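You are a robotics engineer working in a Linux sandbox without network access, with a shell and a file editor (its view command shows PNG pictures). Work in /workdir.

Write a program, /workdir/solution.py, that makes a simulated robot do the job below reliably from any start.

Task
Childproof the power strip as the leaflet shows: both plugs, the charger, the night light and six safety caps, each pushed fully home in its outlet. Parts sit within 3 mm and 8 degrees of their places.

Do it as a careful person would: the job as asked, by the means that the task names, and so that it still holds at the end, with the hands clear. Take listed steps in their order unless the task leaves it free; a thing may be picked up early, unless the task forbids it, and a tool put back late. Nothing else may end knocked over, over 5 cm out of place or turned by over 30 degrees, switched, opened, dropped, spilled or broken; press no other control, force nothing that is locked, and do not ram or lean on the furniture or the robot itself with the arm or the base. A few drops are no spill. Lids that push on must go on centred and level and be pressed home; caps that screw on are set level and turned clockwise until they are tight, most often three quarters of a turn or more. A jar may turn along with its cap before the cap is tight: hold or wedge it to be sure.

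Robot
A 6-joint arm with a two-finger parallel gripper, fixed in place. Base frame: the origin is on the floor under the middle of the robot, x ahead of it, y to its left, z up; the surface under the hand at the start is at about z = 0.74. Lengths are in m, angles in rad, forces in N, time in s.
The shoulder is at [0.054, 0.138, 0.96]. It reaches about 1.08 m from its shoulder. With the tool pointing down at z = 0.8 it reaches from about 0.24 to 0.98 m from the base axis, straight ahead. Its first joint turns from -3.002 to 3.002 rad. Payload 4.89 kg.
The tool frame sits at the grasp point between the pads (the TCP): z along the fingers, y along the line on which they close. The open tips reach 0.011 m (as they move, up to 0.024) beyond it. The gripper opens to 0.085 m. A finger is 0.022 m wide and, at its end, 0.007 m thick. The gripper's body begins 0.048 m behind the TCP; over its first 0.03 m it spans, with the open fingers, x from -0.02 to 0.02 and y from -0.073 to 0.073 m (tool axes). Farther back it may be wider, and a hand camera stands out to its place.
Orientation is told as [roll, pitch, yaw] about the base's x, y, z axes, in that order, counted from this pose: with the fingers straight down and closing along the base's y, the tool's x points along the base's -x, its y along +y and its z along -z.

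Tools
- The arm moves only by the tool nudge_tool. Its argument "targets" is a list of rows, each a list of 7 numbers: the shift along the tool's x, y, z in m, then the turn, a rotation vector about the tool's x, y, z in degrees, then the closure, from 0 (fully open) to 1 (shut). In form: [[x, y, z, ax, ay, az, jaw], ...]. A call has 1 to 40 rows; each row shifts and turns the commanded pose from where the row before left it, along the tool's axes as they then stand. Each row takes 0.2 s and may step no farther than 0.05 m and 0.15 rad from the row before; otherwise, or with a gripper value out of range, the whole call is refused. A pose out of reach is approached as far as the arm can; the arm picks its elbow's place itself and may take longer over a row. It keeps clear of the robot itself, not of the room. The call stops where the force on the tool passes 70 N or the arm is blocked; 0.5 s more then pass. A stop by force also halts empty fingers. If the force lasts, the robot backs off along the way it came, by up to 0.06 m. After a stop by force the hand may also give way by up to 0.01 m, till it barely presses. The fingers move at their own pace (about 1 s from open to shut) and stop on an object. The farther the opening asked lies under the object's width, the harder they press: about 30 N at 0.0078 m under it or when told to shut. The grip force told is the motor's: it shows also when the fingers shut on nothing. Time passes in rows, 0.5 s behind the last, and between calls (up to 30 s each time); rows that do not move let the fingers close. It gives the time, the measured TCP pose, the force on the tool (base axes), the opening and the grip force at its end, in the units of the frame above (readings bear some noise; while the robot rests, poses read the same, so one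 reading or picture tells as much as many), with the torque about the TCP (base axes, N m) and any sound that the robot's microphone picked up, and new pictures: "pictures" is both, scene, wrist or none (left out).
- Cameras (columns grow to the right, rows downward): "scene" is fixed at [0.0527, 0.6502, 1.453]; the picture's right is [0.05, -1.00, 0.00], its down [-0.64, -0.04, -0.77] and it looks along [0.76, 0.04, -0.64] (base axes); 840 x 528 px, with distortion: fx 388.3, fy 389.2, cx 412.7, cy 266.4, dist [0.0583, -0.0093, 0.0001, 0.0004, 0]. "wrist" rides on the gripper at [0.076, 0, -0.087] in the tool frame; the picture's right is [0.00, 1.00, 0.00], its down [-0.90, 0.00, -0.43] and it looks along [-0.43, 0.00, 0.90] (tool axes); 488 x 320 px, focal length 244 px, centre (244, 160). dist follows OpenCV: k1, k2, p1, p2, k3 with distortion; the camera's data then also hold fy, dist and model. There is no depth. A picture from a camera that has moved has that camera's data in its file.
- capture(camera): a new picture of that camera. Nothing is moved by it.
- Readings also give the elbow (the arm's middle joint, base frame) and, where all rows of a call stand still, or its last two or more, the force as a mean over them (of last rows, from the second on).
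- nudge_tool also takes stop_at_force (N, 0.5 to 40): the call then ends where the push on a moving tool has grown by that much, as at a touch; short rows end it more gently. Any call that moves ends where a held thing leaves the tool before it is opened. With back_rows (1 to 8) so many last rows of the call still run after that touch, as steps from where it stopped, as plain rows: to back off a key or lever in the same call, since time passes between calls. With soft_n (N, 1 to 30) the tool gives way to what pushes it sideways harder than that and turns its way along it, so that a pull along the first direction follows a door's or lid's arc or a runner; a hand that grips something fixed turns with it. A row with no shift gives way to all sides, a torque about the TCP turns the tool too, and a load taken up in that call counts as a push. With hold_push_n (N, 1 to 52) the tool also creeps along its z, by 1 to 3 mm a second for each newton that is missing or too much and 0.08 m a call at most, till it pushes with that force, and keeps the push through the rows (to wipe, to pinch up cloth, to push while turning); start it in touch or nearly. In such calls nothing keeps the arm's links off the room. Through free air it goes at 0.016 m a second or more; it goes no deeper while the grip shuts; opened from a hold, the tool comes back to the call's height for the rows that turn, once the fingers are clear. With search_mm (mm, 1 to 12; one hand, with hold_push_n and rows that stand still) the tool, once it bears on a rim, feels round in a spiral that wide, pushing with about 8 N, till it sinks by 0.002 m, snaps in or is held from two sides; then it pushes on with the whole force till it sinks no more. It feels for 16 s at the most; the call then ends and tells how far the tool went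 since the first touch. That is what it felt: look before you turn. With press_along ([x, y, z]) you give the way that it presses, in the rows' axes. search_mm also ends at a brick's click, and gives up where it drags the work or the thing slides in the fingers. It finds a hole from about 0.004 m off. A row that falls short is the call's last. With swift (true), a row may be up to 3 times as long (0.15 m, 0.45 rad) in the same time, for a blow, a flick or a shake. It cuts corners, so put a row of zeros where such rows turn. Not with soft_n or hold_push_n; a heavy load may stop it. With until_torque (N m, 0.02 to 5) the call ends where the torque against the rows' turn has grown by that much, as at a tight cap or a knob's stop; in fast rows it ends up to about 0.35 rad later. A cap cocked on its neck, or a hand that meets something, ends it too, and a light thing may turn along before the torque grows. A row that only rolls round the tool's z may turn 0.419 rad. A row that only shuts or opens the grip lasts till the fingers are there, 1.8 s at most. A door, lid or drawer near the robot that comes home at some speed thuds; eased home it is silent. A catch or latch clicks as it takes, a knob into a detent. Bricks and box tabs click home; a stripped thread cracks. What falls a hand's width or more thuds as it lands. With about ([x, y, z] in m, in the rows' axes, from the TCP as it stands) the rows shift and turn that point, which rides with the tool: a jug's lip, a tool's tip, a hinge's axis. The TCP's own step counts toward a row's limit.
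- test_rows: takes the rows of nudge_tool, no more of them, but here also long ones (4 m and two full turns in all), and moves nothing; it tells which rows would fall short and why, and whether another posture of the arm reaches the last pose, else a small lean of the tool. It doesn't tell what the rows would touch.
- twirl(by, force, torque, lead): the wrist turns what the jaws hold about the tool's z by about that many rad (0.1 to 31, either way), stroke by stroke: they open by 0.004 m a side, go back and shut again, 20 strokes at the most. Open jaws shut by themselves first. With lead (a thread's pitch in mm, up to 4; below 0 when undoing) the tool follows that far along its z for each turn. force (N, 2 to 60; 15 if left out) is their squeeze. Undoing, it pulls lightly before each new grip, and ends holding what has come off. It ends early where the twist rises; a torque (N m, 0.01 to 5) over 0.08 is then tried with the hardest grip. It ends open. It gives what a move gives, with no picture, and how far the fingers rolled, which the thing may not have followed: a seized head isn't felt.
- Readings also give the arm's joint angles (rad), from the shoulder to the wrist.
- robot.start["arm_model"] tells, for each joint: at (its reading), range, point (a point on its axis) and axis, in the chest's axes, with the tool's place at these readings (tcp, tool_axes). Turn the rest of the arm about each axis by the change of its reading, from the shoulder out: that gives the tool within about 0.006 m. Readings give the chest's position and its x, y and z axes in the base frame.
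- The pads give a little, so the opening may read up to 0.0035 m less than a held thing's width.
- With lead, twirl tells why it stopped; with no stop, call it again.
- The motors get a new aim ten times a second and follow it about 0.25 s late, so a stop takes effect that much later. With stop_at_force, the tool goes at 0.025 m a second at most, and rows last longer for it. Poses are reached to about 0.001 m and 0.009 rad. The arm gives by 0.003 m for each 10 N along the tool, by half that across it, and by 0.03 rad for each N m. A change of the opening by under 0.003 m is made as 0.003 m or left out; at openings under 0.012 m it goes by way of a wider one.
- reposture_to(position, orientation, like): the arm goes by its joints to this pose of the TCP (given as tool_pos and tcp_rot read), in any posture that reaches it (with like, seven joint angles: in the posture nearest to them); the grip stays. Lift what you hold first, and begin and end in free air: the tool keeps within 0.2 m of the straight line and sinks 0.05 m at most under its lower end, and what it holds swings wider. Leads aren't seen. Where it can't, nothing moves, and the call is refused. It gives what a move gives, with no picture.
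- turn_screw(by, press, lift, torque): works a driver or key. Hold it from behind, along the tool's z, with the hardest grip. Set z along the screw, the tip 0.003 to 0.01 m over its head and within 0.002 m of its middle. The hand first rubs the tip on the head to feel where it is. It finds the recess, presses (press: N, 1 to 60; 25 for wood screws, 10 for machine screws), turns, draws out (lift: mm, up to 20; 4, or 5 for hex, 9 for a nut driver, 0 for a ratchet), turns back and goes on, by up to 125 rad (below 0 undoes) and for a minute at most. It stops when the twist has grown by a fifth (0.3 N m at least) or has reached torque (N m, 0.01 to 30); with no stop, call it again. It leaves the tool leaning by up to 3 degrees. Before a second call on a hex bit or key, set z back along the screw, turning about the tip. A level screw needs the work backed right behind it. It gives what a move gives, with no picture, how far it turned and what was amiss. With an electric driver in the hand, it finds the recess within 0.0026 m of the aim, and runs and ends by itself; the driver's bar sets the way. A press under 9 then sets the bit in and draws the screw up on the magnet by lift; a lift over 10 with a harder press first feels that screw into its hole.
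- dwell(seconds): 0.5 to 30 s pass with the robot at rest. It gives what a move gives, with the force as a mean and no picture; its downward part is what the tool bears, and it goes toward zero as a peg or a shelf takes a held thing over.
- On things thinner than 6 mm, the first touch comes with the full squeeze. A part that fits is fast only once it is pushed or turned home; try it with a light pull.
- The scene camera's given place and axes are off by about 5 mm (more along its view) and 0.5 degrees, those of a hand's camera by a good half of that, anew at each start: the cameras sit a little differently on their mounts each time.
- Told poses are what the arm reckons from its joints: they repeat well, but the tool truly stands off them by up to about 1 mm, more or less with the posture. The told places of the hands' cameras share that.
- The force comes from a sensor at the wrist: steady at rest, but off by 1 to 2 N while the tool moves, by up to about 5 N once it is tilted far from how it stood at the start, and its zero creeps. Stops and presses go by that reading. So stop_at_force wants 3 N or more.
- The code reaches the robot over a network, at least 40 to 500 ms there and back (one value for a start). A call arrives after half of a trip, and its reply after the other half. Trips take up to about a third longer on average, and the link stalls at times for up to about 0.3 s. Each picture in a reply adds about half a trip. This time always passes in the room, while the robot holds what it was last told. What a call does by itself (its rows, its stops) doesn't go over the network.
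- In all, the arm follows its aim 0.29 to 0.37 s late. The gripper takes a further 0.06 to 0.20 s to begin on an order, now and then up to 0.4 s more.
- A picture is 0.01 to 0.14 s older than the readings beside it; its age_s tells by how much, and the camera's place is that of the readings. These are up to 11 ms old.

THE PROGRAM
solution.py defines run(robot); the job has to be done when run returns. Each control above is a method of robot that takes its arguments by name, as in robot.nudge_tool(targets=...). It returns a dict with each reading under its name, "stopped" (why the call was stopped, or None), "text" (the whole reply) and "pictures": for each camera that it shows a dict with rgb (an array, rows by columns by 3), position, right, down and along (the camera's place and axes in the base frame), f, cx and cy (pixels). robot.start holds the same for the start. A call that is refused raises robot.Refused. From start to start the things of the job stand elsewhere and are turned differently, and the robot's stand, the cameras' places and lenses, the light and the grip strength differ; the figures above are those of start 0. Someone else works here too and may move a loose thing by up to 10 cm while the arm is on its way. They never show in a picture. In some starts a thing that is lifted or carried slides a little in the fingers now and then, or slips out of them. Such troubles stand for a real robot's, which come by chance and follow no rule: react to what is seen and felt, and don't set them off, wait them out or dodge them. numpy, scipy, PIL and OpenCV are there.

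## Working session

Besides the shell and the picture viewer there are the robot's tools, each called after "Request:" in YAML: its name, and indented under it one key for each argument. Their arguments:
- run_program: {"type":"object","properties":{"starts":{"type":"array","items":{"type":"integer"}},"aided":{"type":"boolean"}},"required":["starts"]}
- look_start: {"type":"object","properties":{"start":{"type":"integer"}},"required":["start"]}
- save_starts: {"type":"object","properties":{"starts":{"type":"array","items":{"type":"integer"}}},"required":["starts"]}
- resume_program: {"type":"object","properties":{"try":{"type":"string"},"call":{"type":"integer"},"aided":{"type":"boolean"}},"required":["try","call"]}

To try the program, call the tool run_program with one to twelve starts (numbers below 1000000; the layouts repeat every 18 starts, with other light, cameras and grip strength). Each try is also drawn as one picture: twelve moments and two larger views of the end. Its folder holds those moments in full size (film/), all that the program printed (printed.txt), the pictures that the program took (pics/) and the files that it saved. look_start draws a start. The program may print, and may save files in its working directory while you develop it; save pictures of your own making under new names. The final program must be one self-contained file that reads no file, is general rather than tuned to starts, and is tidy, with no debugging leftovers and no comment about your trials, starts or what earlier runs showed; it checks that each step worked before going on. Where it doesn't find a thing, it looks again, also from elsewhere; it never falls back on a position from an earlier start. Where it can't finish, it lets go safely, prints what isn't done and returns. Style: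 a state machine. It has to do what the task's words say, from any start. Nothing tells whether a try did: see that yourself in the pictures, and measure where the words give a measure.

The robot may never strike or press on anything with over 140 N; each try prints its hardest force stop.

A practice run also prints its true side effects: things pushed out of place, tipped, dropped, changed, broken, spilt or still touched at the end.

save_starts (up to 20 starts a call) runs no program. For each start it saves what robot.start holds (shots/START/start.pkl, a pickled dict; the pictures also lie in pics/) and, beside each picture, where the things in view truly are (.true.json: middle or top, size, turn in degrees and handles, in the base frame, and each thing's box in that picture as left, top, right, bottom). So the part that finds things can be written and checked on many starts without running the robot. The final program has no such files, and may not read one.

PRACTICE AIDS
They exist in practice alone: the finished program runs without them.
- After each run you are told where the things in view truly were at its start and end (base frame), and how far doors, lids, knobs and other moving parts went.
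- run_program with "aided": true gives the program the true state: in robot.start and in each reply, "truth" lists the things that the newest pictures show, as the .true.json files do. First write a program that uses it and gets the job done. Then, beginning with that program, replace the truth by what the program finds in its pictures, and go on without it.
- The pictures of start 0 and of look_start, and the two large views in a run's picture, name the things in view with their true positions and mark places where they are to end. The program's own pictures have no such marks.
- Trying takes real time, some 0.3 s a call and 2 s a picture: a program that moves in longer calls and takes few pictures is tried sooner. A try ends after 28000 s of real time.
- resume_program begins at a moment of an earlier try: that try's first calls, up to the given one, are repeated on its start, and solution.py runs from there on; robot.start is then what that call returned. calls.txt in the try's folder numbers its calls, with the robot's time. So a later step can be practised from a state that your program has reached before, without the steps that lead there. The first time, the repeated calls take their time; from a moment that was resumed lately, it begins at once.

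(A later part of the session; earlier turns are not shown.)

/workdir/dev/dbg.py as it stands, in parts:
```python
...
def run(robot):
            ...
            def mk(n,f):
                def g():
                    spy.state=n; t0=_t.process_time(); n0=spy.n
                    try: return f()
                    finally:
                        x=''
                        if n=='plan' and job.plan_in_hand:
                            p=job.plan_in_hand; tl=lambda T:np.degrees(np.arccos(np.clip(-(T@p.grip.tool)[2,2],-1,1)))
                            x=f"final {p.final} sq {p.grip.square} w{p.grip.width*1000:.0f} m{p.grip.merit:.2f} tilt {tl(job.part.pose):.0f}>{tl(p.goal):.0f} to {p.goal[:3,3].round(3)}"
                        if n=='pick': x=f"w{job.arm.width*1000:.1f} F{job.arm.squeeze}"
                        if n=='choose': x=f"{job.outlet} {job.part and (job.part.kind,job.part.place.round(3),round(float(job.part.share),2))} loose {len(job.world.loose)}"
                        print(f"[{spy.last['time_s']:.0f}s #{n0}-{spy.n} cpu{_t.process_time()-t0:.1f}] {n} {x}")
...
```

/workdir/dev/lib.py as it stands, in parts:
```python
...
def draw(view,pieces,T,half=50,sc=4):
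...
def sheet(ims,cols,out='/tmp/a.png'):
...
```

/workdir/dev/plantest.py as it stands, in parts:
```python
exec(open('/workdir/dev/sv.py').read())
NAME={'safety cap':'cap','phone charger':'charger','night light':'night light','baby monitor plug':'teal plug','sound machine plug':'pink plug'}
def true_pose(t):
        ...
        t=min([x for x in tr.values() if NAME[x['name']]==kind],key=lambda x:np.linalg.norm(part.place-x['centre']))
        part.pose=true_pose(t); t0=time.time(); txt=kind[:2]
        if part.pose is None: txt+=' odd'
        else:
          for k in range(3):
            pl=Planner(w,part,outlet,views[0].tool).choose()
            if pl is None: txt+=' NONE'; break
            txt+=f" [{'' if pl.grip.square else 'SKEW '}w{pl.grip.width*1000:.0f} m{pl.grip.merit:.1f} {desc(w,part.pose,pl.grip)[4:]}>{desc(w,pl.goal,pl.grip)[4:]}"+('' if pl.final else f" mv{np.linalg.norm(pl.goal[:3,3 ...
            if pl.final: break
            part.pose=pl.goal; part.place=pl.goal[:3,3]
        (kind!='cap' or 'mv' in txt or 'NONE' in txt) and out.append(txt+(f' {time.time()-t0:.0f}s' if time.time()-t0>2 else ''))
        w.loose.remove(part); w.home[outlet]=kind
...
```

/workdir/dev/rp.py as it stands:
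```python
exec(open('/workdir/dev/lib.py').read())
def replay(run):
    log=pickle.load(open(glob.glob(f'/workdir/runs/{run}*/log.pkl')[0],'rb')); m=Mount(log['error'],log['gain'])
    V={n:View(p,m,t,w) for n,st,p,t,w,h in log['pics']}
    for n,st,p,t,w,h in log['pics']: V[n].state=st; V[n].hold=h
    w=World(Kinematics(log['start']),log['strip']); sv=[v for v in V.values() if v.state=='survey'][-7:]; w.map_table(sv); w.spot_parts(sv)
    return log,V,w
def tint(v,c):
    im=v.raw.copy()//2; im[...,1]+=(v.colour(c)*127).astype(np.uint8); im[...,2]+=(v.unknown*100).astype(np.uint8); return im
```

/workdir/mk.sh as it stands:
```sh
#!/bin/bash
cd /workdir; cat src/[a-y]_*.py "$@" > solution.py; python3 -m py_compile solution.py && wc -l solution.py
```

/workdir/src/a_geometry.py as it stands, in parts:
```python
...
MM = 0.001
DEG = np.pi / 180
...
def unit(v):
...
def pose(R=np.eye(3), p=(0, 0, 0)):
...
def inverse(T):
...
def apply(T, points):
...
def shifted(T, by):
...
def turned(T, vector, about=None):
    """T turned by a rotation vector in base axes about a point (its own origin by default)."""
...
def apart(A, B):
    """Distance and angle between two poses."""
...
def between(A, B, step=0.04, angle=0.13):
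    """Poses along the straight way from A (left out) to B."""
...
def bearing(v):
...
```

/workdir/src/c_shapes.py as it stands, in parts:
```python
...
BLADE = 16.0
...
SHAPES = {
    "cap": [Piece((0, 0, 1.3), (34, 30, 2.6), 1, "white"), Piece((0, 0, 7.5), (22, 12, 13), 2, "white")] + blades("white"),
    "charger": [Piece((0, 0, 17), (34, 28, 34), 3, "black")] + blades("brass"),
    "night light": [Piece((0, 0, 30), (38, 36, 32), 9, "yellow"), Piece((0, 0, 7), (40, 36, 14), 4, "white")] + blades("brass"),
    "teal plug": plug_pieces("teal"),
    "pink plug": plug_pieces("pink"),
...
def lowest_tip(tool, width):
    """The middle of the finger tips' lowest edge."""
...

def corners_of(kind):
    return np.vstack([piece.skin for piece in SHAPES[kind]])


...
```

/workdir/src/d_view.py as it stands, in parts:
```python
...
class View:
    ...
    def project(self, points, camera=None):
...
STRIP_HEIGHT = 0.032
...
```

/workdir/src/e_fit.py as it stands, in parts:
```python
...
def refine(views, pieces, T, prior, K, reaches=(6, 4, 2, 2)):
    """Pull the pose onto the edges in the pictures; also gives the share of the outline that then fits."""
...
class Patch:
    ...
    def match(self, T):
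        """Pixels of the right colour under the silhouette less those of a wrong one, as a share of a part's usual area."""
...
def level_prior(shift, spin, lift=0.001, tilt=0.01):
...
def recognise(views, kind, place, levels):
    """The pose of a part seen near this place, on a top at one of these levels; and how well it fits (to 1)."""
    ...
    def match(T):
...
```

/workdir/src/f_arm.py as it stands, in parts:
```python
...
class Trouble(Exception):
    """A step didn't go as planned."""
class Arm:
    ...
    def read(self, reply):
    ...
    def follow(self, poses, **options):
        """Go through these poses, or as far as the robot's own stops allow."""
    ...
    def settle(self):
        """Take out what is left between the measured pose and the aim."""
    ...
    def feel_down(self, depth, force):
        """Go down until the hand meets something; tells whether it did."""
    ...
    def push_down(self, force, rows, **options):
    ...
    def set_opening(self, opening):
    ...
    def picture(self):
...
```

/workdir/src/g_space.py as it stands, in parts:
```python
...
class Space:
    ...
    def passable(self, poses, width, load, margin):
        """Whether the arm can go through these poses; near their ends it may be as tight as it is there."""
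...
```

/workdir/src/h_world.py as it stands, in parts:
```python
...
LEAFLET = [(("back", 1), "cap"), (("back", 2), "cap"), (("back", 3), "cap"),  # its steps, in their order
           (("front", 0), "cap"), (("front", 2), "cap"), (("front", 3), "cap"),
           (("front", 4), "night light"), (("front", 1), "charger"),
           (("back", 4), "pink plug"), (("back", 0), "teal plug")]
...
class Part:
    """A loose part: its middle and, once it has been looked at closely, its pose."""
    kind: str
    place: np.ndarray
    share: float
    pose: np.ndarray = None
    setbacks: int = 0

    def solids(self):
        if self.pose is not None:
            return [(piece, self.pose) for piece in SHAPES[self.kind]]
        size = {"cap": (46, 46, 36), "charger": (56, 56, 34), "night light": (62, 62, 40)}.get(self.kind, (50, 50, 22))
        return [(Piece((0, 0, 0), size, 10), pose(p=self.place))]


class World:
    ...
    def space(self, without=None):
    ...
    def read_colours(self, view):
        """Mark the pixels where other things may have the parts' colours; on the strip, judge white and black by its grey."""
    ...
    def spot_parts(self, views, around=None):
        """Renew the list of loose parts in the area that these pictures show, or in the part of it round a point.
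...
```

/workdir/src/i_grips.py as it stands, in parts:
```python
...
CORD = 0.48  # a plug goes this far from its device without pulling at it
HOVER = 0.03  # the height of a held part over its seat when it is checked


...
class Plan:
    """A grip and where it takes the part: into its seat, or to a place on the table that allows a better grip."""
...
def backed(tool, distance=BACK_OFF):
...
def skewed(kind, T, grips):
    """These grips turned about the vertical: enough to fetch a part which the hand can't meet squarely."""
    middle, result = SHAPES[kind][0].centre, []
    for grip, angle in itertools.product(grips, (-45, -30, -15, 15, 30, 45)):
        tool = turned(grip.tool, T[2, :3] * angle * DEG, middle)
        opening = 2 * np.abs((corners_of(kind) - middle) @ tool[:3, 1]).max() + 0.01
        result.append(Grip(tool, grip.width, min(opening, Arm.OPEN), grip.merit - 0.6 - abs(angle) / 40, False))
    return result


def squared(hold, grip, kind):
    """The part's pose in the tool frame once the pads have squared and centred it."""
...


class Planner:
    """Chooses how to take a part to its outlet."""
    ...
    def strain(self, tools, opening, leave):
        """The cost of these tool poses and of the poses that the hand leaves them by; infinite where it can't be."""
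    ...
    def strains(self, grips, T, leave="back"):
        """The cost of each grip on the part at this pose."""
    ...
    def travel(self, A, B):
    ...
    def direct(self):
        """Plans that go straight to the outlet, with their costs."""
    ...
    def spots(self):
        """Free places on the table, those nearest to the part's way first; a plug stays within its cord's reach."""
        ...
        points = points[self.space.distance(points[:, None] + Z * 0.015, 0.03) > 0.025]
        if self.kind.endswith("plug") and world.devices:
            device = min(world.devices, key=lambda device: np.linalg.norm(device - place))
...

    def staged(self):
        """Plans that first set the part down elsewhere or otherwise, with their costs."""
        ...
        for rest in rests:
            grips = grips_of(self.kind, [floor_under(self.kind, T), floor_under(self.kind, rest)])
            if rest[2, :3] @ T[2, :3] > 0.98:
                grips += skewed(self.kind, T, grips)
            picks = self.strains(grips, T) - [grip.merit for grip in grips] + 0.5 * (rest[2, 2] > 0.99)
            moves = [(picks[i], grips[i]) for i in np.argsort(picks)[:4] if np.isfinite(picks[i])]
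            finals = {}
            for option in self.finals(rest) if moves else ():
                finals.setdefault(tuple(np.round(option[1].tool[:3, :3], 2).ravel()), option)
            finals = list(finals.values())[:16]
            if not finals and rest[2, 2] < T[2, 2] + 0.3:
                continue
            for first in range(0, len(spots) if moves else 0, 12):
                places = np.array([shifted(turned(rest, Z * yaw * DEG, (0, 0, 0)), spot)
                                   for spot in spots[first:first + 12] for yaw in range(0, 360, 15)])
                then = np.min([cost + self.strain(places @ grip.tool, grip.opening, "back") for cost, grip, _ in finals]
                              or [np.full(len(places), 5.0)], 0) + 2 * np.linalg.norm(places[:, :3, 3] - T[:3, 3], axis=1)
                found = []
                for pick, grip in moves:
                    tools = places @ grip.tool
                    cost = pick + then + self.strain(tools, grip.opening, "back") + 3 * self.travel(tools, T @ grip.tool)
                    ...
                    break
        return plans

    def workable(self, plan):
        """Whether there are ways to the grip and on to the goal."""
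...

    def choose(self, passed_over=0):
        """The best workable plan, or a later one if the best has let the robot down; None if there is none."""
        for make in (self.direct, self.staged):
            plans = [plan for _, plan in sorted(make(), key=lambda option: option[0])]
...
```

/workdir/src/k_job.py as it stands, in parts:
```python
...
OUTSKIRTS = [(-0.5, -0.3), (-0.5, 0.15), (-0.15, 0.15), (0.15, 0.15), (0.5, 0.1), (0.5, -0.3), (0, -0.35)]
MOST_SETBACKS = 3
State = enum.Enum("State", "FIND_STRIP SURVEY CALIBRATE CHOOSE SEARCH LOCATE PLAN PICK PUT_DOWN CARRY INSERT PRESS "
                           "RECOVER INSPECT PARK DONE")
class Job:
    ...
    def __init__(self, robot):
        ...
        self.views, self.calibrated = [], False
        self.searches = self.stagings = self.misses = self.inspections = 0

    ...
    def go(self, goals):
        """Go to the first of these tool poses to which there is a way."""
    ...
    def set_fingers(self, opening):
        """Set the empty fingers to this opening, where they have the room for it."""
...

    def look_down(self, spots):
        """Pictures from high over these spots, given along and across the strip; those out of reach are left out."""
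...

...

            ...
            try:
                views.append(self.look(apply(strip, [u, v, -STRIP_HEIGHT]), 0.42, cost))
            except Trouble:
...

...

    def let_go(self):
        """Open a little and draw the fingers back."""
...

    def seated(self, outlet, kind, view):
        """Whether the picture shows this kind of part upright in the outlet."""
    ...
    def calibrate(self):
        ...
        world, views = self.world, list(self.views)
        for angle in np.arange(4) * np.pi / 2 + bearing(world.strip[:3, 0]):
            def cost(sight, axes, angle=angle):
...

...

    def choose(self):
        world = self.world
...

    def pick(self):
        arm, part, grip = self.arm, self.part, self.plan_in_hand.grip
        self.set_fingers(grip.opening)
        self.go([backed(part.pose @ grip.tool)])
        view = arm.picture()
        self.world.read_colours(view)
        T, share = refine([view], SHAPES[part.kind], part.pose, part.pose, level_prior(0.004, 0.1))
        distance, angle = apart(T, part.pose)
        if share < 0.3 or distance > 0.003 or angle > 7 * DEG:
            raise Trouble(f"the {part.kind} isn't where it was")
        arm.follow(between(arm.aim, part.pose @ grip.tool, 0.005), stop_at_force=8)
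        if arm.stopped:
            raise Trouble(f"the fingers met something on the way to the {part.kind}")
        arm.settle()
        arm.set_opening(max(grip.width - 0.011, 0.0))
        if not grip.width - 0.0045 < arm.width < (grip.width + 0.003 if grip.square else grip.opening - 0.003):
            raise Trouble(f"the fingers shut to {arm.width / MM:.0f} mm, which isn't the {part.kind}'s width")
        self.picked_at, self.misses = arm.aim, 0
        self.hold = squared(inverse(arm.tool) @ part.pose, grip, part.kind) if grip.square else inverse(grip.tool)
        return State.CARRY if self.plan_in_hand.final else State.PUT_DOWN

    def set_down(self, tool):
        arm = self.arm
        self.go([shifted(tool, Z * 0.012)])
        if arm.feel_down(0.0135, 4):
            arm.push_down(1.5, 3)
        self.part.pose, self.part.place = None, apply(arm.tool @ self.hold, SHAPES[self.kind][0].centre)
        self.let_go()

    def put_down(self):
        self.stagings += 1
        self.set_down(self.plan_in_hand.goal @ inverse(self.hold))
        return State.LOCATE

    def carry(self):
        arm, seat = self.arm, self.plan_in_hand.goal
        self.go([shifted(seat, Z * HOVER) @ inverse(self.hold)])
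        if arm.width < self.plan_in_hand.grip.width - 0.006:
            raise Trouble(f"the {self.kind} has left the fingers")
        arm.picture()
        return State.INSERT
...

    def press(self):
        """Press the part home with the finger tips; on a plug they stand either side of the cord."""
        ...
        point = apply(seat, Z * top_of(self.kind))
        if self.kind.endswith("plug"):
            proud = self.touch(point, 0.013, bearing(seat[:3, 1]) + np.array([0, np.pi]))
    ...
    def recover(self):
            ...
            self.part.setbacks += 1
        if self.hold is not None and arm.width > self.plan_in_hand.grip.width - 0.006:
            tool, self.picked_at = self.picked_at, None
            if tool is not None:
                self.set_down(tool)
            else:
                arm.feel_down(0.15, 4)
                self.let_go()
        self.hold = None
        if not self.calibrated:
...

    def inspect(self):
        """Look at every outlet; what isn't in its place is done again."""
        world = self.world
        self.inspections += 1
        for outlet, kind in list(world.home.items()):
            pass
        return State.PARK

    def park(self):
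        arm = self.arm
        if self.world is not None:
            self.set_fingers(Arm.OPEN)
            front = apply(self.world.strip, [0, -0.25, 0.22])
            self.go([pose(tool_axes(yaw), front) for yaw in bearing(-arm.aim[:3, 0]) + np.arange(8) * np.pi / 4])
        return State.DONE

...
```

```bash
cd /workdir && cat > /tmp/t.py <<'E'
exec(open('/workdir/dev/rp.py').read())
log,V,w=replay('013_start3')
w.home={o:k for o,k in LEAFLET[:6]}
vs=[V[n] for n in V if 201<n<=206]
for v in vs: w.read_colours(v)
T,sh=recognise(vs,'night light',np.array([0.844, 0.127, 0.763]),[w.floor])
v=V[209]; w.read_colours(v)
T2,s2=refine([v],SHAPES['night light'],T,T,level_prior(.004,.1))
print(sh,s2,apart(T,T2))
P=SHAPES['night light']
def crop(im):
    c=np.round(v.project(apply(T,P[0].centre))).astype(int); im=cv2.copyMakeBorder(im,400,400,400,400,0)
    return cv2.resize(im[c[1]+320:c[1]+480,c[0]+320:c[0]+480],None,fx=3,fy=3)
sheet([draw(v,P,T,80,3),draw(v,P,T2,80,3),crop(tint(v,'yellow')),crop(tint(v,'white'))],4)
E
python3 /tmp/t.py
```

```text
0.8440734908990153 0.6499862956713477 (np.float64(0.005803465506847695), np.float64(0.007580865389161803))
```

View /tmp/a.png

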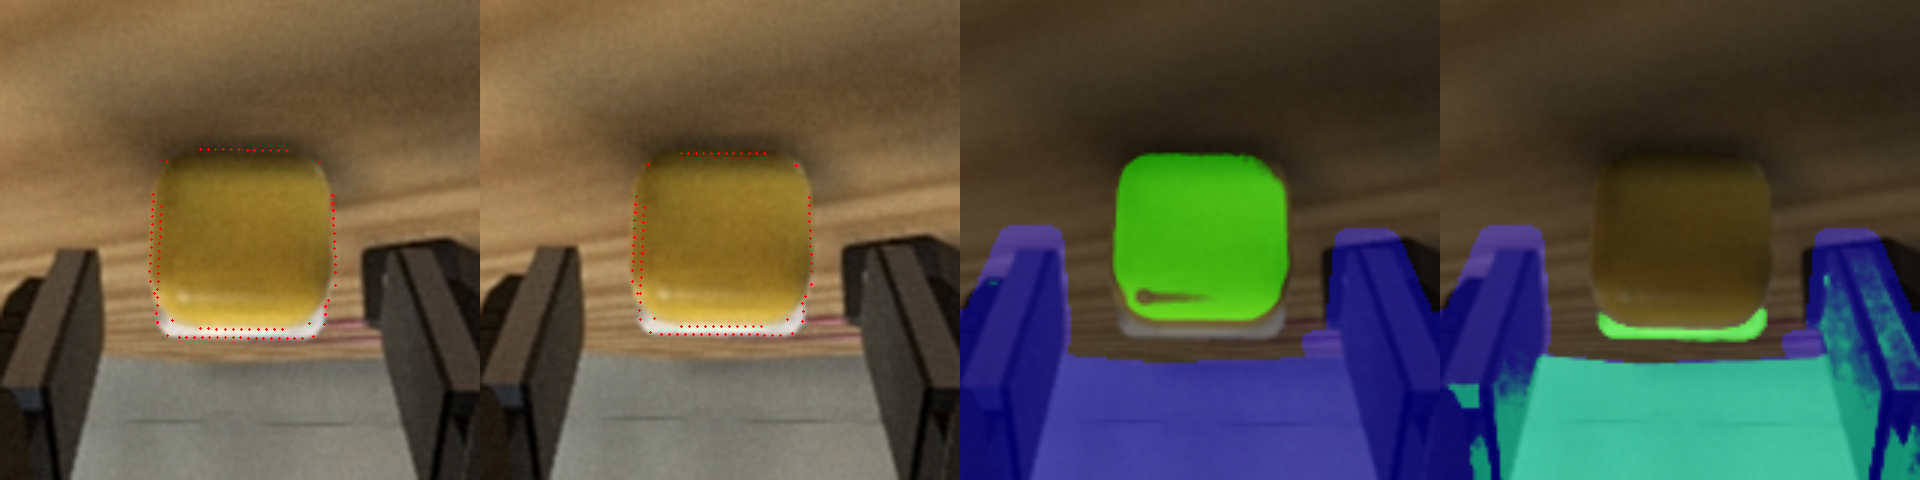

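```bash
cd /workdir && grep -n "pink\|plan final False" runs/013_start1/detail.txt | cut -c1-150 | head -20; cat > /tmp/t.py <<'E'
exec(open('/workdir/dev/rp.py').read())
log,V,w=replay('013_start1')
w.home={o:k for o,k in LEAFLET[:8]}; w.loose=[p for p in w.loose if 'plug' in p.kind]
part=[p for p in w.loose if p.kind=='pink plug'][0]
loc=[n for n in V if V[n].state=='locate']
import re
for line in open('/workdir/runs/013_start1/detail.txt'):
    m=re.match(r'\s+#(\d+) recognise pink plug n2 share \S+ at \[(.*?)\]',line)
    if m:
        n=int(m[1]); vs=[V[k] for k in loc if k<=n][-2:]
        w.spot_parts(vs,np.array(m[2].split(),float)); 
        T,sh=recognise(vs,'pink plug',part.place,[w.floor]); part.pose=T; part.place=apply(T,[0,0,.014])
        pl=Planner(w,part,('back',4),vs[-1].tool); d=pl.direct(); p=pl.choose()
        print(n,T[:3,3].round(3),round(np.degrees(bearing(-T[:3,2]))),'direct',len(d),[pl.workable(x) for _,x in d],'goal',p.goal[:3,3].round(3),round(np.degrees(bearing(-p.goal[:3,2]))))
        if n>330: break
E
python3 /tmp/t.py
```

```text
53:[183s #99-99 cpu11.4] plan final False sq True w14 m0.29 tilt 5>45 to [0.453 0.249 0.752]
61:[229s #117-117 cpu3.8] plan final False sq True w34 m0.03 tilt 10>65 to [0.453 0.249 0.752]
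162:[572s #302-302 cpu0.0] choose ('back', 4) ('pink plug', array([0.951, 0.237, 0.751]), 0.84) loose 2
163:   #307 recognise pink plug n2 share 0.85 at [0.936 0.243 0.749] tilt 90.0 err [0.  1.5 0.2] yaw 0.4 truetilt 90
165:[582s #307-307 cpu0.4] plan final False sq True w26 m0.99 tilt 5>5 to [0.907 0.208 0.749]
171:   #323 recognise pink plug n2 share 0.79 at [0.897 0.213 0.749] tilt 90.0 err [-0.1  1.6  0.3] yaw 0.3 truetilt 90
173:[610s #323-323 cpu0.3] plan final False sq True w26 m1.01 tilt 0>0 to [0.907 0.208 0.749]
179:   #340 recognise pink plug n2 share 0.79 at [0.896 0.213 0.749] tilt 90.0 err [-0.3  1.5  0.2] yaw 0.2 truetilt 90
181:[636s #340-340 cpu0.4] plan final False sq True w26 m1.01 tilt 0>0 to [0.907 0.208 0.749]
187:   #355 recognise pink plug n2 share 0.79 at [0.897 0.212 0.749] tilt 90.0 err [-0.9  2.   0.2] yaw -1.2 truetilt 90
189:[660s #355-355 cpu0.3] plan final False sq True w26 m1.01 tilt 0>0 to [0.907 0.208 0.749]
195:   #372 recognise pink plug n2 share 0.73 at [0.897 0.21  0.749] tilt 90.0 err [-0.7  0.5  0.5] yaw -0.3 truetilt 90
197:[691s #372-372 cpu0.3] plan final False sq True w26 m1.01 tilt 0>0 to [0.907 0.208 0.749]
203:   #389 recognise pink plug n2 share 0.73 at [0.897 0.211 0.749] tilt 90.0 err [-0.6  0.9  0.5] yaw -0.8 truetilt 90
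205:[717s #389-389 cpu0.3] plan final False sq True w26 m1.01 tilt 0>0 to [0.907 0.208 0.749]
211:   #405 recognise pink plug n2 share 0.80 at [0.897 0.212 0.75 ] tilt 90.0 err [-0.9  1.9  0.5] yaw -0.2 truetilt 90
213:[745s #405-405 cpu0.3] plan final False sq True w26 m1.01 tilt 0>0 to [0.907 0.208 0.749]
219:   #421 recognise pink plug n2 share 0.76 at [0.898 0.211 0.749] tilt 90.0 err [-0.6  1.5  0.4] yaw -0.5 truetilt 90
221:[770s #421-421 cpu0.3] plan final False sq True w26 m1.01 tilt 0>0 to [0.907 0.208 0.749]
227:   #438 recognise pink plug n2 share 0.77 at [0.896 0.211 0.75 ] tilt 90.0 err [-0.2  0.8  0.6] yaw -1.0 truetilt 90
307 [0.936 0.243 0.749] 153 direct 0 [] goal [0.908 0.205 0.749] 90
323 [0.949 0.237 0.756] -180 direct 98 [True, True, True, True, True, True, True, True, True, True, True, True, True, True, True, True, True, True, True, True, True, True, True, True, True, True, True, True, True, True, True, True, True, True, True, True, True, True, True, True, True, True, True, True, True, True, True, True, True, True, True, True, True, True, True, True, True, True, True, True, True, True, True, True, True, True, True, True, True, True, True, True, True, True, True, True, True, True, True, True, True, True, True, True, True, True, True, True, True, True, True, True, True, True, True, True, True, True] goal [0.73  0.386 0.772] -180
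340 [0.949 0.237 0.756] -180 direct 98 [True, True, True, True, True, True, True, True, True, True, True, True, True, True, True, True, True, True, True, True, True, True, True, True, True, True, True, True, True, True, True, True, True, True, True, True, True, True, True, True, True, True, True, True, True, True, True, True, True, True, True, True, True, True, True, True, True, True, True, True, True, True, True, True, True, True, True, True, True, True, True, True, True, True, True, True, True, True, True, True, True, True, True, True, True, True, True, True, True, True, True, True, True, True, True, True, True, True] goal [0.73  0.386 0.772] -180
```

```bash
cd /workdir && cat > /tmp/t.py <<'E'
exec(open('/workdir/dev/rp.py').read())
import re
for run in ('013_start1','013_start3'):
  log,V,w=replay(run)
  w.home={o:k for o,k in LEAFLET[:8]}; w.loose=[p for p in w.loose if 'plug' in p.kind or (run[-1]=='3' and p.kind=='night light')]
  loc=[n for n in V if V[n].state=='locate']; k=0
  for line in open(f'/workdir/runs/{run}/detail.txt'):
    m=re.match(r'\s+#(\d+) recognise pink plug n2 share \S+ at \[(.*?)\]',line)
    if m:
        n=int(m[1]); vs=[V[k] for k in loc if k<=n][-2:]
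        w.loose=[p for p in w.loose if p.kind!='pink plug']
        w.spot_parts(vs,np.array(m[2].split(),float)); part=[p for p in w.loose if p.kind=='pink plug'][0]
        T,sh=recognise(vs,'pink plug',part.place,[w.floor]); part.pose=T; part.place=apply(T,[0,0,.014])
        pl=Planner(w,part,('back',4),vs[-1].tool); d=pl.direct(); p=pl.choose()
        print(n,part.place.round(3),round(np.degrees(bearing(-T[:3,2]))),'direct',len(d),sum([pl.workable(x) for _,x in d[:5]]),'goal',apply(p.goal,[0,0,.014]).round(3),round(np.degrees(bearing(-p.goal[:3,2]))))
        k+=1
        if k>4: break
E
python3 /tmp/t.py
```

```text
307 [0.949 0.237 0.749] 153 direct 0 0 goal [0.908 0.191 0.749] 90
323 [0.905 0.201 0.749] 123 direct 0 0 goal [0.908 0.191 0.749] 90
340 [0.904 0.202 0.749] 125 direct 0 0 goal [0.908 0.191 0.749] 90
355 [0.905 0.201 0.749] 129 direct 0 0 goal [0.908 0.191 0.749] 90
372 [0.905 0.199 0.749] 126 direct 0 0 goal [0.908 0.191 0.749] 90
287 [1.059 0.319 0.75 ] 127 direct 0 0 goal [0.986 0.176 0.749] 75
305 [0.971 0.181 0.749] 145 direct 0 0 goal [0.927 0.116 0.749] 90
320 [0.924 0.086 0.749] 146 direct 0 0 goal [0.927 0.077 0.749] 90
336 [0.926 0.082 0.749] 136 direct 0 0 goal [0.927 0.077 0.749] 90
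353 [0.924 0.084 0.75 ] 139 direct 0 0 goal [0.927 0.077 0.749] 90
```

```bash
cd /workdir
python3 - <<'E'
import re
p='/workdir/src/i_grips.py'; s=open(p).read()
s=s.replace('''HOVER = 0.03  # the height of a held part over its seat when it is checked
''','''HOVER = 0.03  # a part is carried to this height over its seat
PLAY = 0.004  # the jaws stand this much wider than a part round which they roll
''')
s=s.replace("(-45, -30, -15, 15, 30, 45)","(-60, -45, -30, -15, 15, 30, 45, 60)")
s=s.replace('''def squared(hold''','''def rolling(A, B, width):
    """Tool poses from A (left out) to B along which the lowest edge of the finger tips keeps to a straight line."""
    poses = between(A, B, 0.004, 0.07)
    line = np.linspace(lowest_tip(A, width), lowest_tip(B, width), len(poses) + 1)[1:]
    return [shifted(T, point - lowest_tip(T, width)) for T, point in zip(poses, line)]


def can_roll(kind, grip, other):
    """A cord turns its plug once it is let go, so a plug's grip is changed with the jaws still round it."""
    return corded(kind) and grip.square and grip.tool[:3, 1] @ other.tool[:3, 1] > 0.99


def squared(hold''')
s=s.replace('''if self.kind.endswith("plug") and world.devices''','''if corded(self.kind) and world.devices''')
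old=s[s.index("            picks = self.strains(grips, T) - [grip"):s.index("        return plans\n")]
new='''            picks = self.strains(grips, T) - [grip.merit for grip in grips] + 0.5 * (rest[2, 2] > 0.99)
            moves = [(picks[i], grips[i]) for i in np.argsort(picks)[:6] if np.isfinite(picks[i])]
            finals = {}
            for option in self.finals(rest) if moves else ():
                finals.setdefault(tuple(np.round(option[1].tool[:3, :3], 2).ravel()), option)
            finals = list(finals.values())[:16]
            if not moves or not finals and rest[2, 2] < T[2, 2] + 0.3:
                continue
            for first in range(0, len(spots), 12):
                places = np.array([shifted(turned(rest, Z * yaw * DEG, (0, 0, 0)), spot)
                                   for spot in spots[first:first + 12] for yaw in range(0, 360, 15)])
                found = self.stagings(moves, places, finals)
                plans += found
                if found:
                    break
'''
s=s.replace(old,new)
s=s.replace('''    def staged(self):''','''    def stagings(self, moves, places, finals):
        """For each of these first grips, the best of these places (24 headings at each spot) to take a final grip at."""
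        T, found = self.part.pose, []
        thens = np.reshape([cost + self.strain(places @ grip.tool, grip.opening, "back") for cost, grip, _ in finals], (-1, len(places)))
        for pick, grip in moves:
            usable = [can_roll(self.kind, grip, final) or not (corded(self.kind) and grip.square) for _, final, _ in finals]
            then = thens[usable].min(0, initial=np.inf if finals else 5.0).reshape(-1, 24)
            then = (then + 0.4 * np.isinf([np.roll(then, 1, 1), np.roll(then, -1, 1)]).sum(0)).ravel()
            tools = places @ grip.tool
            cost = pick + then + self.strain(tools, grip.opening, "back") + 3 * self.travel(tools, T @ grip.tool)
            cost += 2 * np.linalg.norm(places[:, :3, 3] - T[:3, 3], axis=1)
            for tried in self.part.tried:
                cost += 1.5 * (np.linalg.norm(places[:, :3, 3] - tried, axis=1) < 0.04)
            found += [(cost[i], Plan(grip, places[i], False)) for i in np.argsort(cost)[:2] if np.isfinite(cost[i])]
        return found

    def staged(self):''')
old=s[s.index("    def workable(self"):s.index("    def choose(self")]
new='''    def carriable(self, plan):
        """Whether there is a way from the grip to the goal."""
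        grip = plan.grip
        load = apply(inverse(grip.tool), corners_of(self.kind))
        return bool(self.space.way(self.part.pose @ grip.tool, shifted(plan.goal, Z * HOVER) @ grip.tool, grip.width, load))

    def workable(self, plan):
        start = backed(self.part.pose @ plan.grip.tool)
        return bool(self.world.space().way(self.here, start, plan.grip.opening)) and self.carriable(plan)

    def rolled(self, grip):
        """For a part that is set down but still held: a plan whose grip the hand can roll to; None if there is none."""
        for _, plan in sorted(self.direct(), key=lambda option: option[0]):
            way = [self.here] + rolling(self.here, self.part.pose @ plan.grip.tool, grip.width)
            if can_roll(self.kind, grip, plan.grip) and self.space.passable(way, grip.width + PLAY, None, 0.0) and self.carriable(plan):
                return plan
        return None

'''
s=s.replace(old,new)
open(p,'w').write(s)

p='/workdir/src/c_shapes.py'; s=open(p).read()
s=s.replace('''def corners_of(kind):''','''def corded(kind):
    return kind.endswith("plug")


def corners_of(kind):''')
open(p,'w').write(s)

p='/workdir/src/h_world.py'; s=open(p).read()
s=s.replace('''    setbacks: int = 0

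''','''    setbacks: int = 0
    tried: tuple = ()  # the places where it has been set down

''')
open(p,'w').write(s)

p='/workdir/src/k_job.py'; s=open(p).read()
s=s.replace("PICK PUT_DOWN CARRY INSERT PRESS","PICK PUT_DOWN REGRIP CARRY INSERT PRESS")
s=s.replace("self.searches = self.stagings = self.misses = self.inspections = 0","self.searches = self.stagings = self.inspections = 0")
old=s[s.index("    def pick(self):"):s.index("    def press(self):")]
new='''    def pick(self):
        arm, part, grip = self.arm, self.part, self.plan_in_hand.grip
        self.set_fingers(grip.opening)
        self.go([backed(part.pose @ grip.tool)])
        view = arm.picture()
        self.world.read_colours(view)
        T, share = refine([view], SHAPES[part.kind], part.pose, part.pose, level_prior(0.004, 0.1))
        across = np.linalg.norm(np.cross(apply(T, SHAPES[part.kind][0].centre) - part.place, unit(part.place - view.eye)))
        if (share < 0.3 or across > 0.003 or apart(T, part.pose)[1] > 7 * DEG) and part.setbacks % 2 == 0:
            raise Trouble(f"the {part.kind} isn't where it was")
        arm.follow(between(arm.aim, part.pose @ grip.tool, 0.005), stop_at_force=8)
        if arm.stopped:
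            raise Trouble(f"the fingers met something on the way to the {part.kind}")
        return self.take_hold()

    def take_hold(self):
        arm, part, grip = self.arm, self.part, self.plan_in_hand.grip
        arm.settle()
        arm.set_opening(max(grip.width - 0.011, 0.0))
        self.picked_at = arm.aim
        self.hold = squared(inverse(arm.tool) @ part.pose, grip, part.kind) if grip.square else inverse(grip.tool)
        if not grip.width - 0.0045 < arm.width < (grip.width + 0.003 if grip.square else grip.opening - 0.003):
            trouble = Trouble(f"the fingers shut to {arm.width / MM:.0f} mm, which isn't the {part.kind}'s width")
            self.let_go()
            raise trouble
        return State.CARRY if self.plan_in_hand.final else State.PUT_DOWN

    def set_down(self, tool):
        """Lower the held part on to the table, which it should meet with the tool at this pose."""
        arm = self.arm
        self.go([shifted(tool, Z * 0.012)])
        if arm.feel_down(0.0135, 4):
            arm.push_down(1.5, 3)
        self.part.pose, self.part.place = None, apply(arm.tool @ self.hold, SHAPES[self.kind][0].centre)

    def put_down(self):
        part, plan = self.part, self.plan_in_hand
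        self.stagings += 1
        self.set_down(plan.goal @ inverse(self.hold))
        part.tried += (plan.goal[:3, 3],)
        self.picked_at = self.arm.aim
        if corded(part.kind) and plan.grip.square:
            return State.REGRIP
        self.let_go()
        return State.LOCATE

    def regrip(self):
        arm, part, grip = self.arm, self.part, self.plan_in_hand.grip
        part.pose = self.plan_in_hand.goal
        plan = Planner(self.world, part, self.outlet, arm.aim).rolled(grip)
        if plan is None:
            self.let_go()
            return State.LOCATE
        arm.set_opening(arm.width + PLAY)
        self.plan_in_hand, self.hold = plan, None
        arm.travel(rolling(arm.aim, part.pose @ plan.grip.tool, grip.width))
        return self.take_hold()

    def carry(self):
        self.go([shifted(self.plan_in_hand.goal, Z * HOVER) @ inverse(self.hold)])
        if not self.holding():
            raise Trouble(f"the {self.kind} has left the fingers")
        return State.INSERT

    def insert(self):
        arm, seat = self.arm, self.plan_in_hand.goal
        arm.follow(between(arm.aim, shifted(seat, Z * (BLADE + 2.5) * MM) @ inverse(self.hold), 0.006), stop_at_force=6)
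        arm.settle()
        arm.heard = ""
        arm.push_down(9, 3, search_mm=4)
        if (arm.tool @ self.hold)[2, 3] - seat[2, 3] > 0.008 or not self.holding():
            raise Trouble(f"the {self.kind}'s blades don't find the slots")
        arm.push_down(22, 6)
        arm.push_down(2, 5)
        self.part.pose, self.part.place = seat, apply(seat, SHAPES[self.kind][0].centre)
        self.let_go()
        return State.PRESS

'''
s=s.replace(old,new)
s=s.replace('''if self.kind.endswith("plug"):''','''if corded(self.kind):''')
s=s.replace('''    def let_go(self):''','''    def holding(self):
        return self.hold is not None and self.arm.width > self.plan_in_hand.grip.width - 0.006

    def let_go(self):''')
s=s.replace('''        if self.hold is not None and arm.width > self.plan_in_hand.grip.width - 0.006:
            tool, self.picked_at = self.picked_at, None
            if tool is not None:
                self.set_down(tool)
            else:
                arm.feel_down(0.15, 4)
                self.let_go()
''','''        if self.holding():
            tool, self.picked_at = self.picked_at, None
            if tool is not None:
                self.set_down(tool)
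            else:
                arm.feel_down(0.15, 4)
            self.let_go()
''')
old=s[s.index("    def inspect(self):"):s.index("    def park(self):")]
new='''    def inspect(self):
        """Look at every outlet; a part that doesn't show in its place is felt for, and put in again if need be."""
        world = self.world
        self.inspections += 1
        if self.inspections > 2:
            return State.PARK
        views = self.look_down([(-0.06, 0), (0.06, 0)], 0.25)
        for outlet, kind in world.home.items():
            if not any(self.seated(outlet, kind, view) for view in views):
                del world.home[outlet]
                self.outlet, self.arm.heard = outlet, ""
                return State.PRESS
        return State.PARK

'''
s=s.replace(old,new)
s=s.replace("def look_down(self, spots):","def look_down(self, spots, distance=0.42):").replace("-STRIP_HEIGHT]), 0.42, cost","-STRIP_HEIGHT]), distance, cost")
s=s.replace("MOST_SETBACKS = 3","MOST_SETBACKS = 4")
open(p,'w').write(s)

p='/workdir/dev/plantest.py'; s=open(p).read()
s=s.replace('''            pl=Planner(w,part,outlet,views[0].tool).choose()
''','''            if k and corded(kind) and pl.grip.square:
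                pl=Planner(w,part,outlet,pl.goal@pl.grip.tool).rolled(pl.grip); txt+=' ROLL'
            else: pl=Planner(w,part,outlet,views[0].tool).choose()
''').replace('''part.pose=pl.goal; part.place=pl.goal[:3,3]''','''part.pose=pl.goal; part.place=pl.goal[:3,3]
            if not pl.grip.square: part.pose=turned(pl.goal,Z*(bearing(T0[:3,2])-bearing(pl.goal[:3,2])))''').replace("t0=time.time(); txt","T0=part.pose; t0=time.time(); txt").replace("range(3)","range(4)")
open(p,'w').write(s)
E
(python3 dev/plantest.py 0 1 2 3 4 5 6 7 8 > /tmp/p1.txt 2>&1 & python3 dev/plantest.py 9 10 11 12 13 14 15 16 17 > /tmp/p2.txt 2>&1; wait); cat /tmp/p1.txt /tmp/p2.txt
```

```text
0 ni [w38 m1.1 55>35] ch [w34 m1.0 55>35] pi [SKEW w26 m-0.2 30>30 mv0.11] [w26 m1.0 0>0 mv0.00] ROLL [w26 m0.2 60>30] te [SKEW w26 m-0.1 20>20 mv0.05] [w26 m1.0 0>0 mv0.00] ROLL [w26 m0.1 50>40]
1 ni [w38 m1.0 35>55] ch [w34 m1.0 55>35] pi [w26 m1.0 5>5 mv0.05] ROLL [w26 m0.3 65>25] te [w26 m1.0 5>5 mv0.17] ROLL [w26 m0.6 60>30]
2 ni [w38 m1.0 45>45] ch [w34 m1.0 45>45] pi [SKEW w26 m-0.2 35>35 mv0.14] [w26 m1.0 0>0 mv0.00] ROLL [w26 m0.2 60>30] te [w26 m0.1 50>40]
3 ni [w38 m1.0 45>45] ch [w34 m1.0 55>35] pi [SKEW w26 m-1.1 45>45 mv0.21] [w26 m1.0 5>5 mv0.03] ROLL [w26 m0.2 60>30] te [w26 m0.1 50>40]
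4 ni [w38 m1.1 55>35] ch [w34 m1.0 55>35] pi [SKEW w26 m-0.7 40>40 mv0.14] [w26 m1.0 5>5 mv0.03] ROLL [w26 m0.2 60>30] te [SKEW w26 m-0.2 25>25 mv0.23] [w26 m0.6 60>30]
5 ni [w38 m1.1 55>35] ch [w34 m1.0 55>35] pi [w26 m1.0 0>0 mv0.04] ROLL [w26 m0.3 65>25] te [w26 m1.0 0>0 mv0.11] ROLL [w26 m0.6 60>30]
6 ni [w38 m1.1 55>35] ch [w34 m1.0 55>35] pi [w26 m1.0 10>10 mv0.08] ROLL [w26 m0.2 60>30] te [w26 m1.0 5>5 mv0.09] ROLL [w26 m0.1 50>40]
7 ni [w38 m1.1 55>35] ch [w34 m1.0 55>35] pi [w26 m0.9 20>20 mv0.14] ROLL [w26 m0.2 60>30] te [w26 m1.0 0>0 mv0.05] ROLL [w26 m0.6 60>30]
8 ni [w38 m1.0 45>45] ch [w34 m1.0 55>35] pi [w26 m0.8 30>30 mv0.12] ROLL [w26 m0.2 60>30] te [w26 m1.0 0>0 mv0.17] ROLL [w26 m0.2 55>35]
9 ni [w38 m1.0 40>50] ch [w34 m1.0 55>35] pi [w26 m0.7 35>35 mv0.19] ROLL [w26 m0.2 60>30] te [w26 m0.8 25>25 mv0.10] ROLL [w26 m0.6 60>30]
10 ni [w38 m1.0 45>45] ch [w34 m1.0 55>35] pi [w26 m1.0 15>15 mv0.11] ROLL [w26 m0.2 60>30] te [w26 m0.6 60>30]
11 ni [w38 m1.0 45>45] ch [w34 m1.0 55>35] pi [w26 m1.0 0>0 mv0.05] ROLL [w26 m0.2 60>30] te [w26 m1.0 0>0 mv0.06] ROLL [w26 m0.6 60>30]
12 ni [w38 m1.0 45>45] ch [w34 m1.0 55>35] pi [w26 m1.0 0>0 mv0.07] ROLL [w26 m0.2 60>30] te [w26 m0.1 50>40]
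13 ni [w38 m1.1 55>35] ch [w34 m1.0 55>35] pi [SKEW w26 m-0.5 25>25 mv0.13] [w26 m1.0 0>0 mv0.00] ROLL [w26 m0.2 60>30] te [w26 m0.6 50>40]
14 ni [w38 m1.1 55>35] ch [w34 m1.0 55>35] pi [SKEW w26 m-1.3 30>30 mv0.11] [w26 m1.0 10>10 mv0.06] ROLL [w26 m0.2 60>30] te [w26 m0.2 55>35]
15 ni [w38 m1.1 30>60] ch [w34 m1.0 55>35] pi [w26 m1.0 15>15 mv0.10] ROLL [w26 m0.3 65>25] te [w26 m1.0 0>0 mv0.17] ROLL [w26 m0.6 60>30]
16 ni [w38 m1.1 30>60] ch [w34 m1.0 55>35] pi [w26 m0.8 25>25 mv0.17] ROLL [w26 m0.2 60>30] te [w26 m0.1 50>40]
17 ni [w38 m1.1 55>35] ch [w34 m1.0 55>35] pi [w26 m1.0 0>0 mv0.04] ROLL [w26 m0.3 65>25] te [w26 m0.6 60>30]
```

```bash
cd /workdir && python3 - <<'E'
p='/workdir/src/i_grips.py'; s=open(p).read()
s=s.replace("def staged(self):","def staged(self, square):")
s=s.replace('''            if rest[2, :3] @ T[2, :3] > 0.98:
                grips += skewed(self.kind, T, grips)
''','''            if not square:
                grips = skewed(self.kind, T, grips) if rest[2, :3] @ T[2, :3] > 0.98 else []
''')
s=s.replace("for make in (self.direct, self.staged):","for make in (self.direct, lambda: self.staged(True), lambda: self.staged(False)):")
open(p,'w').write(s)
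p='/workdir/dev/dbg.py'; s=open(p).read()
s=s.replace("if n=='plan' and job.plan_in_hand:","if n in('plan','regrip') and job.plan_in_hand and job.part.pose is not None:").replace("if n=='pick': x=f","if n in('pick','regrip'): x+=f")
open(p,'w').write(s)
E
(python3 dev/plantest.py 0 2 > /tmp/p1.txt 2>&1 & python3 dev/plantest.py 4 13 > /tmp/p2.txt 2>&1; wait); cat /tmp/p1.txt /tmp/p2.txt; ./mk.sh dev/dbg.py
```

```text
0 ni [w38 m1.1 55>35] ch [w34 m1.0 55>35] pi [SKEW w26 m-0.2 30>30 mv0.11] [w26 m1.0 0>0 mv0.00] ROLL [w26 m0.2 60>30] 2s te [SKEW w26 m-0.1 20>20 mv0.05] [w26 m1.0 0>0 mv0.00] ROLL [w26 m0.1 50>40]
2 ni [w38 m1.0 45>45] ch [w34 m1.0 45>45] pi [SKEW w26 m-0.2 35>35 mv0.14] [w26 m1.0 0>0 mv0.00] ROLL [w26 m0.2 60>30] te [w26 m0.1 50>40]
4 ni [w38 m1.1 55>35] ch [w34 m1.0 55>35] pi [SKEW w26 m-0.7 40>40 mv0.14] [w26 m1.0 5>5 mv0.03] ROLL [w26 m0.2 60>30] te [SKEW w26 m-0.2 25>25 mv0.23] [w26 m0.6 60>30]
13 ni [w38 m1.1 55>35] ch [w34 m1.0 55>35] pi [SKEW w26 m-0.5 25>25 mv0.13] [w26 m1.0 0>0 mv0.00] ROLL [w26 m0.2 60>30] te [w26 m0.6 50>40]
1744 solution.py
```

Request:
run_program:
  starts: [1,3,14,2]
  aided: true

```text
start 1: the program ran to its end; ended at 763 s after 389 calls; force stops 0; side effects: none; picture: runs/014_start1/film.png
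truly, at the start (base frame, m): safety cap middle [0.47, 0.684, 0.755], turned -107.0 degrees; safety cap middle [0.248, 0.495, 0.755], turned -134.0 degrees; safety cap middle [0.551, 0.364, 0.755], turned 124.0 degrees; safety cap middle [0.485, 0.774, 0.755], turned 47.0 degrees; safety cap middle [0.443, 0.325, 0.755], turned 27.0 degrees; safety cap middle [0.722, 0.548, 0.755], turned 49.0 degrees; phone charger middle [0.822, 0.202, 0.754], turned -14.0 degrees; night light middle [0.859, 0.296, 0.758], turned -52.0 degrees; baby monitor plug middle [0.519, 0.644, 0.749], turned -129.0 degrees; sound machine plug middle [0.947, 0.236, 0.749], turned 63.0 degrees
truly, at the end (base frame, m): safety cap middle [0.531, 0.503, 0.771], turned -45.0 degrees; safety cap middle [0.65, 0.384, 0.771], turned 135.0 degrees; safety cap middle [0.651, 0.465, 0.771], turned 135.0 degrees; safety cap middle [0.61, 0.424, 0.771], turned -46.0 degrees; safety cap middle [0.691, 0.425, 0.771], turned -45.0 degrees; safety cap middle [0.612, 0.504, 0.771], turned 135.0 degrees; phone charger middle [0.571, 0.463, 0.781], turned 135.0 degrees; night light middle [0.689, 0.344, 0.787], turned 135.0 degrees; baby monitor plug middle [0.572, 0.544, 0.784], turned 135.0 degrees; sound machine plug middle [0.725, 0.387, 0.797], turned -45.0 degrees; cap holder middle [0.414, 0.626, 0.75], turned -45.0 degrees
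#151 carry: a move fell short: stopped in row 6: the held thing left the tool; the commanded pose is now the measured one
#287 insert: the pink plug's blades don't find the slots
#334 search: no pink plug is to be seen
#348 search: no pink plug is to be seen
#389 Not done: pink plug in the back row, outlet 5
SETBACKS 8 stagings 2 snaps 9

start 3: the program ran to its end; ended at 1076 s after 485 calls; force stops 0; side effects: none; picture: runs/014_start3/film.png
truly, at the start (base frame, m): safety cap middle [0.483, 0.42, 0.755], turned 107.0 degrees; safety cap middle [0.895, 0.493, 0.755], turned 149.0 degrees; safety cap middle [0.803, 0.583, 0.755], turned -49.0 degrees; safety cap middle [0.45, 0.63, 0.755], turned 29.0 degrees; safety cap middle [0.684, 0.413, 0.755], turned -138.0 degrees; safety cap middle [0.669, 0.622, 0.755], turned 139.0 degrees; phone charger middle [0.928, 0.208, 0.754], turned -45.0 degrees; night light middle [0.858, 0.13, 0.758], turned -82.0 degrees; baby monitor plug middle [0.726, 0.655, 0.749], turned -98.0 degrees; sound machine plug middle [1.058, 0.32, 0.749], turned 39.0 degrees
truly, at the end (base frame, m): safety cap middle [0.787, 0.389, 0.771], turned 135.0 degrees; safety cap middle [0.788, 0.469, 0.771], turned 135.0 degrees; safety cap middle [0.867, 0.39, 0.771], turned -44.0 degrees; safety cap middle [0.826, 0.349, 0.771], turned -45.0 degrees; safety cap middle [0.828, 0.43, 0.771], turned -45.0 degrees; safety cap middle [0.708, 0.468, 0.771], turned 135.0 degrees; phone charger middle [0.747, 0.428, 0.781], turned 135.0 degrees; night light middle [0.866, 0.309, 0.788], turned 135.0 degrees; baby monitor plug middle [0.749, 0.509, 0.784], turned 135.0 degrees; sound machine plug middle [0.964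, 0.035, 0.752], turned 177.0 degrees; cap holder middle [0.59, 0.591, 0.75], turned -45.0 degrees
#286 regrip: the fingers shut to 14 mm, which isn't the pink plug's width
#310 insert: the pink plug's blades don't find the slots
#338 regrip: the fingers shut to 29 mm, which isn't the pink plug's width
#378 insert: the pink plug's blades don't find the slots
#421 insert: the pink plug's blades don't find the slots
#485 Not done: pink plug in the back row, outlet 5
SETBACKS 5 stagings 6 snaps 9

start 14: the program ran to its end; ended at 1030 s after 505 calls; force stops 0; side effects: none; picture: runs/014_start14/film.png
truly, at the start (base frame, m): safety cap middle [0.423, 0.369, 0.755], turned 40.0 degrees; safety cap middle [0.508, 0.362, 0.755], turned 2.0 degrees; safety cap middle [0.658, 0.257, 0.755], turned 167.0 degrees; safety cap middle [0.69, 0.539, 0.755], turned 125.0 degrees; safety cap middle [0.596, 0.683, 0.755], turned 83.0 degrees; safety cap middle [0.336, 0.528, 0.755], turned 171.0 degrees; phone charger middle [0.829, 0.097, 0.754], turned -4.0 degrees; night light middle [0.956, 0.038, 0.758], turned -48.0 degrees; baby monitor plug middle [0.597, 0.604, 0.749], turned -131.0 degrees; sound machine plug middle [1.047, 0.252, 0.749], turned 27.0 degrees; cap holder middle [0.527, 0.543, 0.75], turned -40.0 degrees
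truly, at the end (base frame, m): safety cap middle [0.637, 0.397, 0.771], turned -44.0 degrees; safety cap middle [0.797, 0.319, 0.771], turned -45.0 degrees; safety cap middle [0.757, 0.359, 0.771], turned 135.0 degrees; safety cap middle [0.718, 0.398, 0.771], turned 135.0 degrees; safety cap middle [0.716, 0.317, 0.771], turned 135.0 degrees; safety cap middle [0.756, 0.278, 0.771], turned 135.0 degrees; phone charger middle [0.829, 0.097, 0.754], turned -4.0 degrees; night light middle [0.795, 0.238, 0.788], turned 135.0 degrees; baby monitor plug middle [0.678, 0.438, 0.784], turned 135.0 degrees; sound machine plug middle [0.811, 0.276, 0.783], turned 23.0 degrees
#293 search: no charger is to be seen
#325 search: no charger is to be seen
#355 regrip: a move fell short: stopped in row 10: the held thing left the tool; the commanded pose is now the measured one
#379 regrip: the fingers shut to 15 mm, which isn't the pink plug's width
#399 insert: the pink plug's blades don't find the slots
#426 regrip: the fingers shut to 29 mm, which isn't the pink plug's width
#472 press: the finger tips met nothing
#505 Not done: charger in the front row, outlet 2; pink plug in the back row, outlet 5
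SETBACKS 11 stagings 6 snaps 8

start 2: the program ran to its end; ended at 939 s after 471 calls; force stops 0; side effects: none; picture: runs/014_start2/film.png
truly, at the start (base frame, m): safety cap middle [0.367, 0.619, 0.755], turned -104.0 degrees; safety cap middle [0.578, 0.569, 0.751], turned 50.0 degrees; safety cap middle [0.562, 0.441, 0.755], turned -67.0 degrees; safety cap middle [0.626, 0.801, 0.755], turned 116.0 degrees; safety cap middle [0.502, 0.467, 0.755], turned 118.0 degrees; safety cap middle [0.697, 0.314, 0.755], turned 23.0 degrees; phone charger middle [0.809, 0.258, 0.754], turned -60.0 degrees; night light middle [0.859, 0.143, 0.758], turned -89.0 degrees; baby monitor plug middle [0.692, 0.659, 0.749], turned -114.0 degrees; sound machine plug middle [1.02, 0.282, 0.749], turned 54.0 degrees
truly, at the end (base frame, m): safety cap middle [0.716, 0.459, 0.771], turned -45.0 degrees; safety cap middle [0.578, 0.569, 0.751], turned 50.0 degrees; safety cap middle [0.718, 0.54, 0.771], turned -45.0 degrees; safety cap middle [0.637, 0.538, 0.771], turned 135.0 degrees; safety cap middle [0.797, 0.46, 0.771], turned 135.0 degrees; safety cap middle [0.757, 0.5, 0.771], turned -44.0 degrees; phone charger middle [0.677, 0.499, 0.781], turned 135.0 degrees; night light middle [0.795, 0.379, 0.788], turned 135.0 degrees; baby monitor plug middle [0.678, 0.579, 0.784], turned 135.0 degrees; sound machine plug middle [0.837, 0.421, 0.784], turned 134.0 degrees; cap holder middle [0.52, 0.661, 0.75], turned -45.0 degrees
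#38 pick: the fingers met something on the way to the cap
#184 pick: the fingers met something on the way to the cap
#194 pick: the fingers met something on the way to the cap
#218 pick: the fingers met something on the way to the cap
#242 pick: the fingers met something on the way to the cap
#266 pick: the fingers met something on the way to the cap
#345 regrip: the fingers shut to 10 mm, which isn't the pink plug's width
#369 insert: the pink plug's blades don't find the slots
#395 regrip: the fingers shut to 15 mm, which isn't the pink plug's width
#471 Not done: cap in the front row, outlet 4
SETBACKS 9 stagings 3 snaps 9
```

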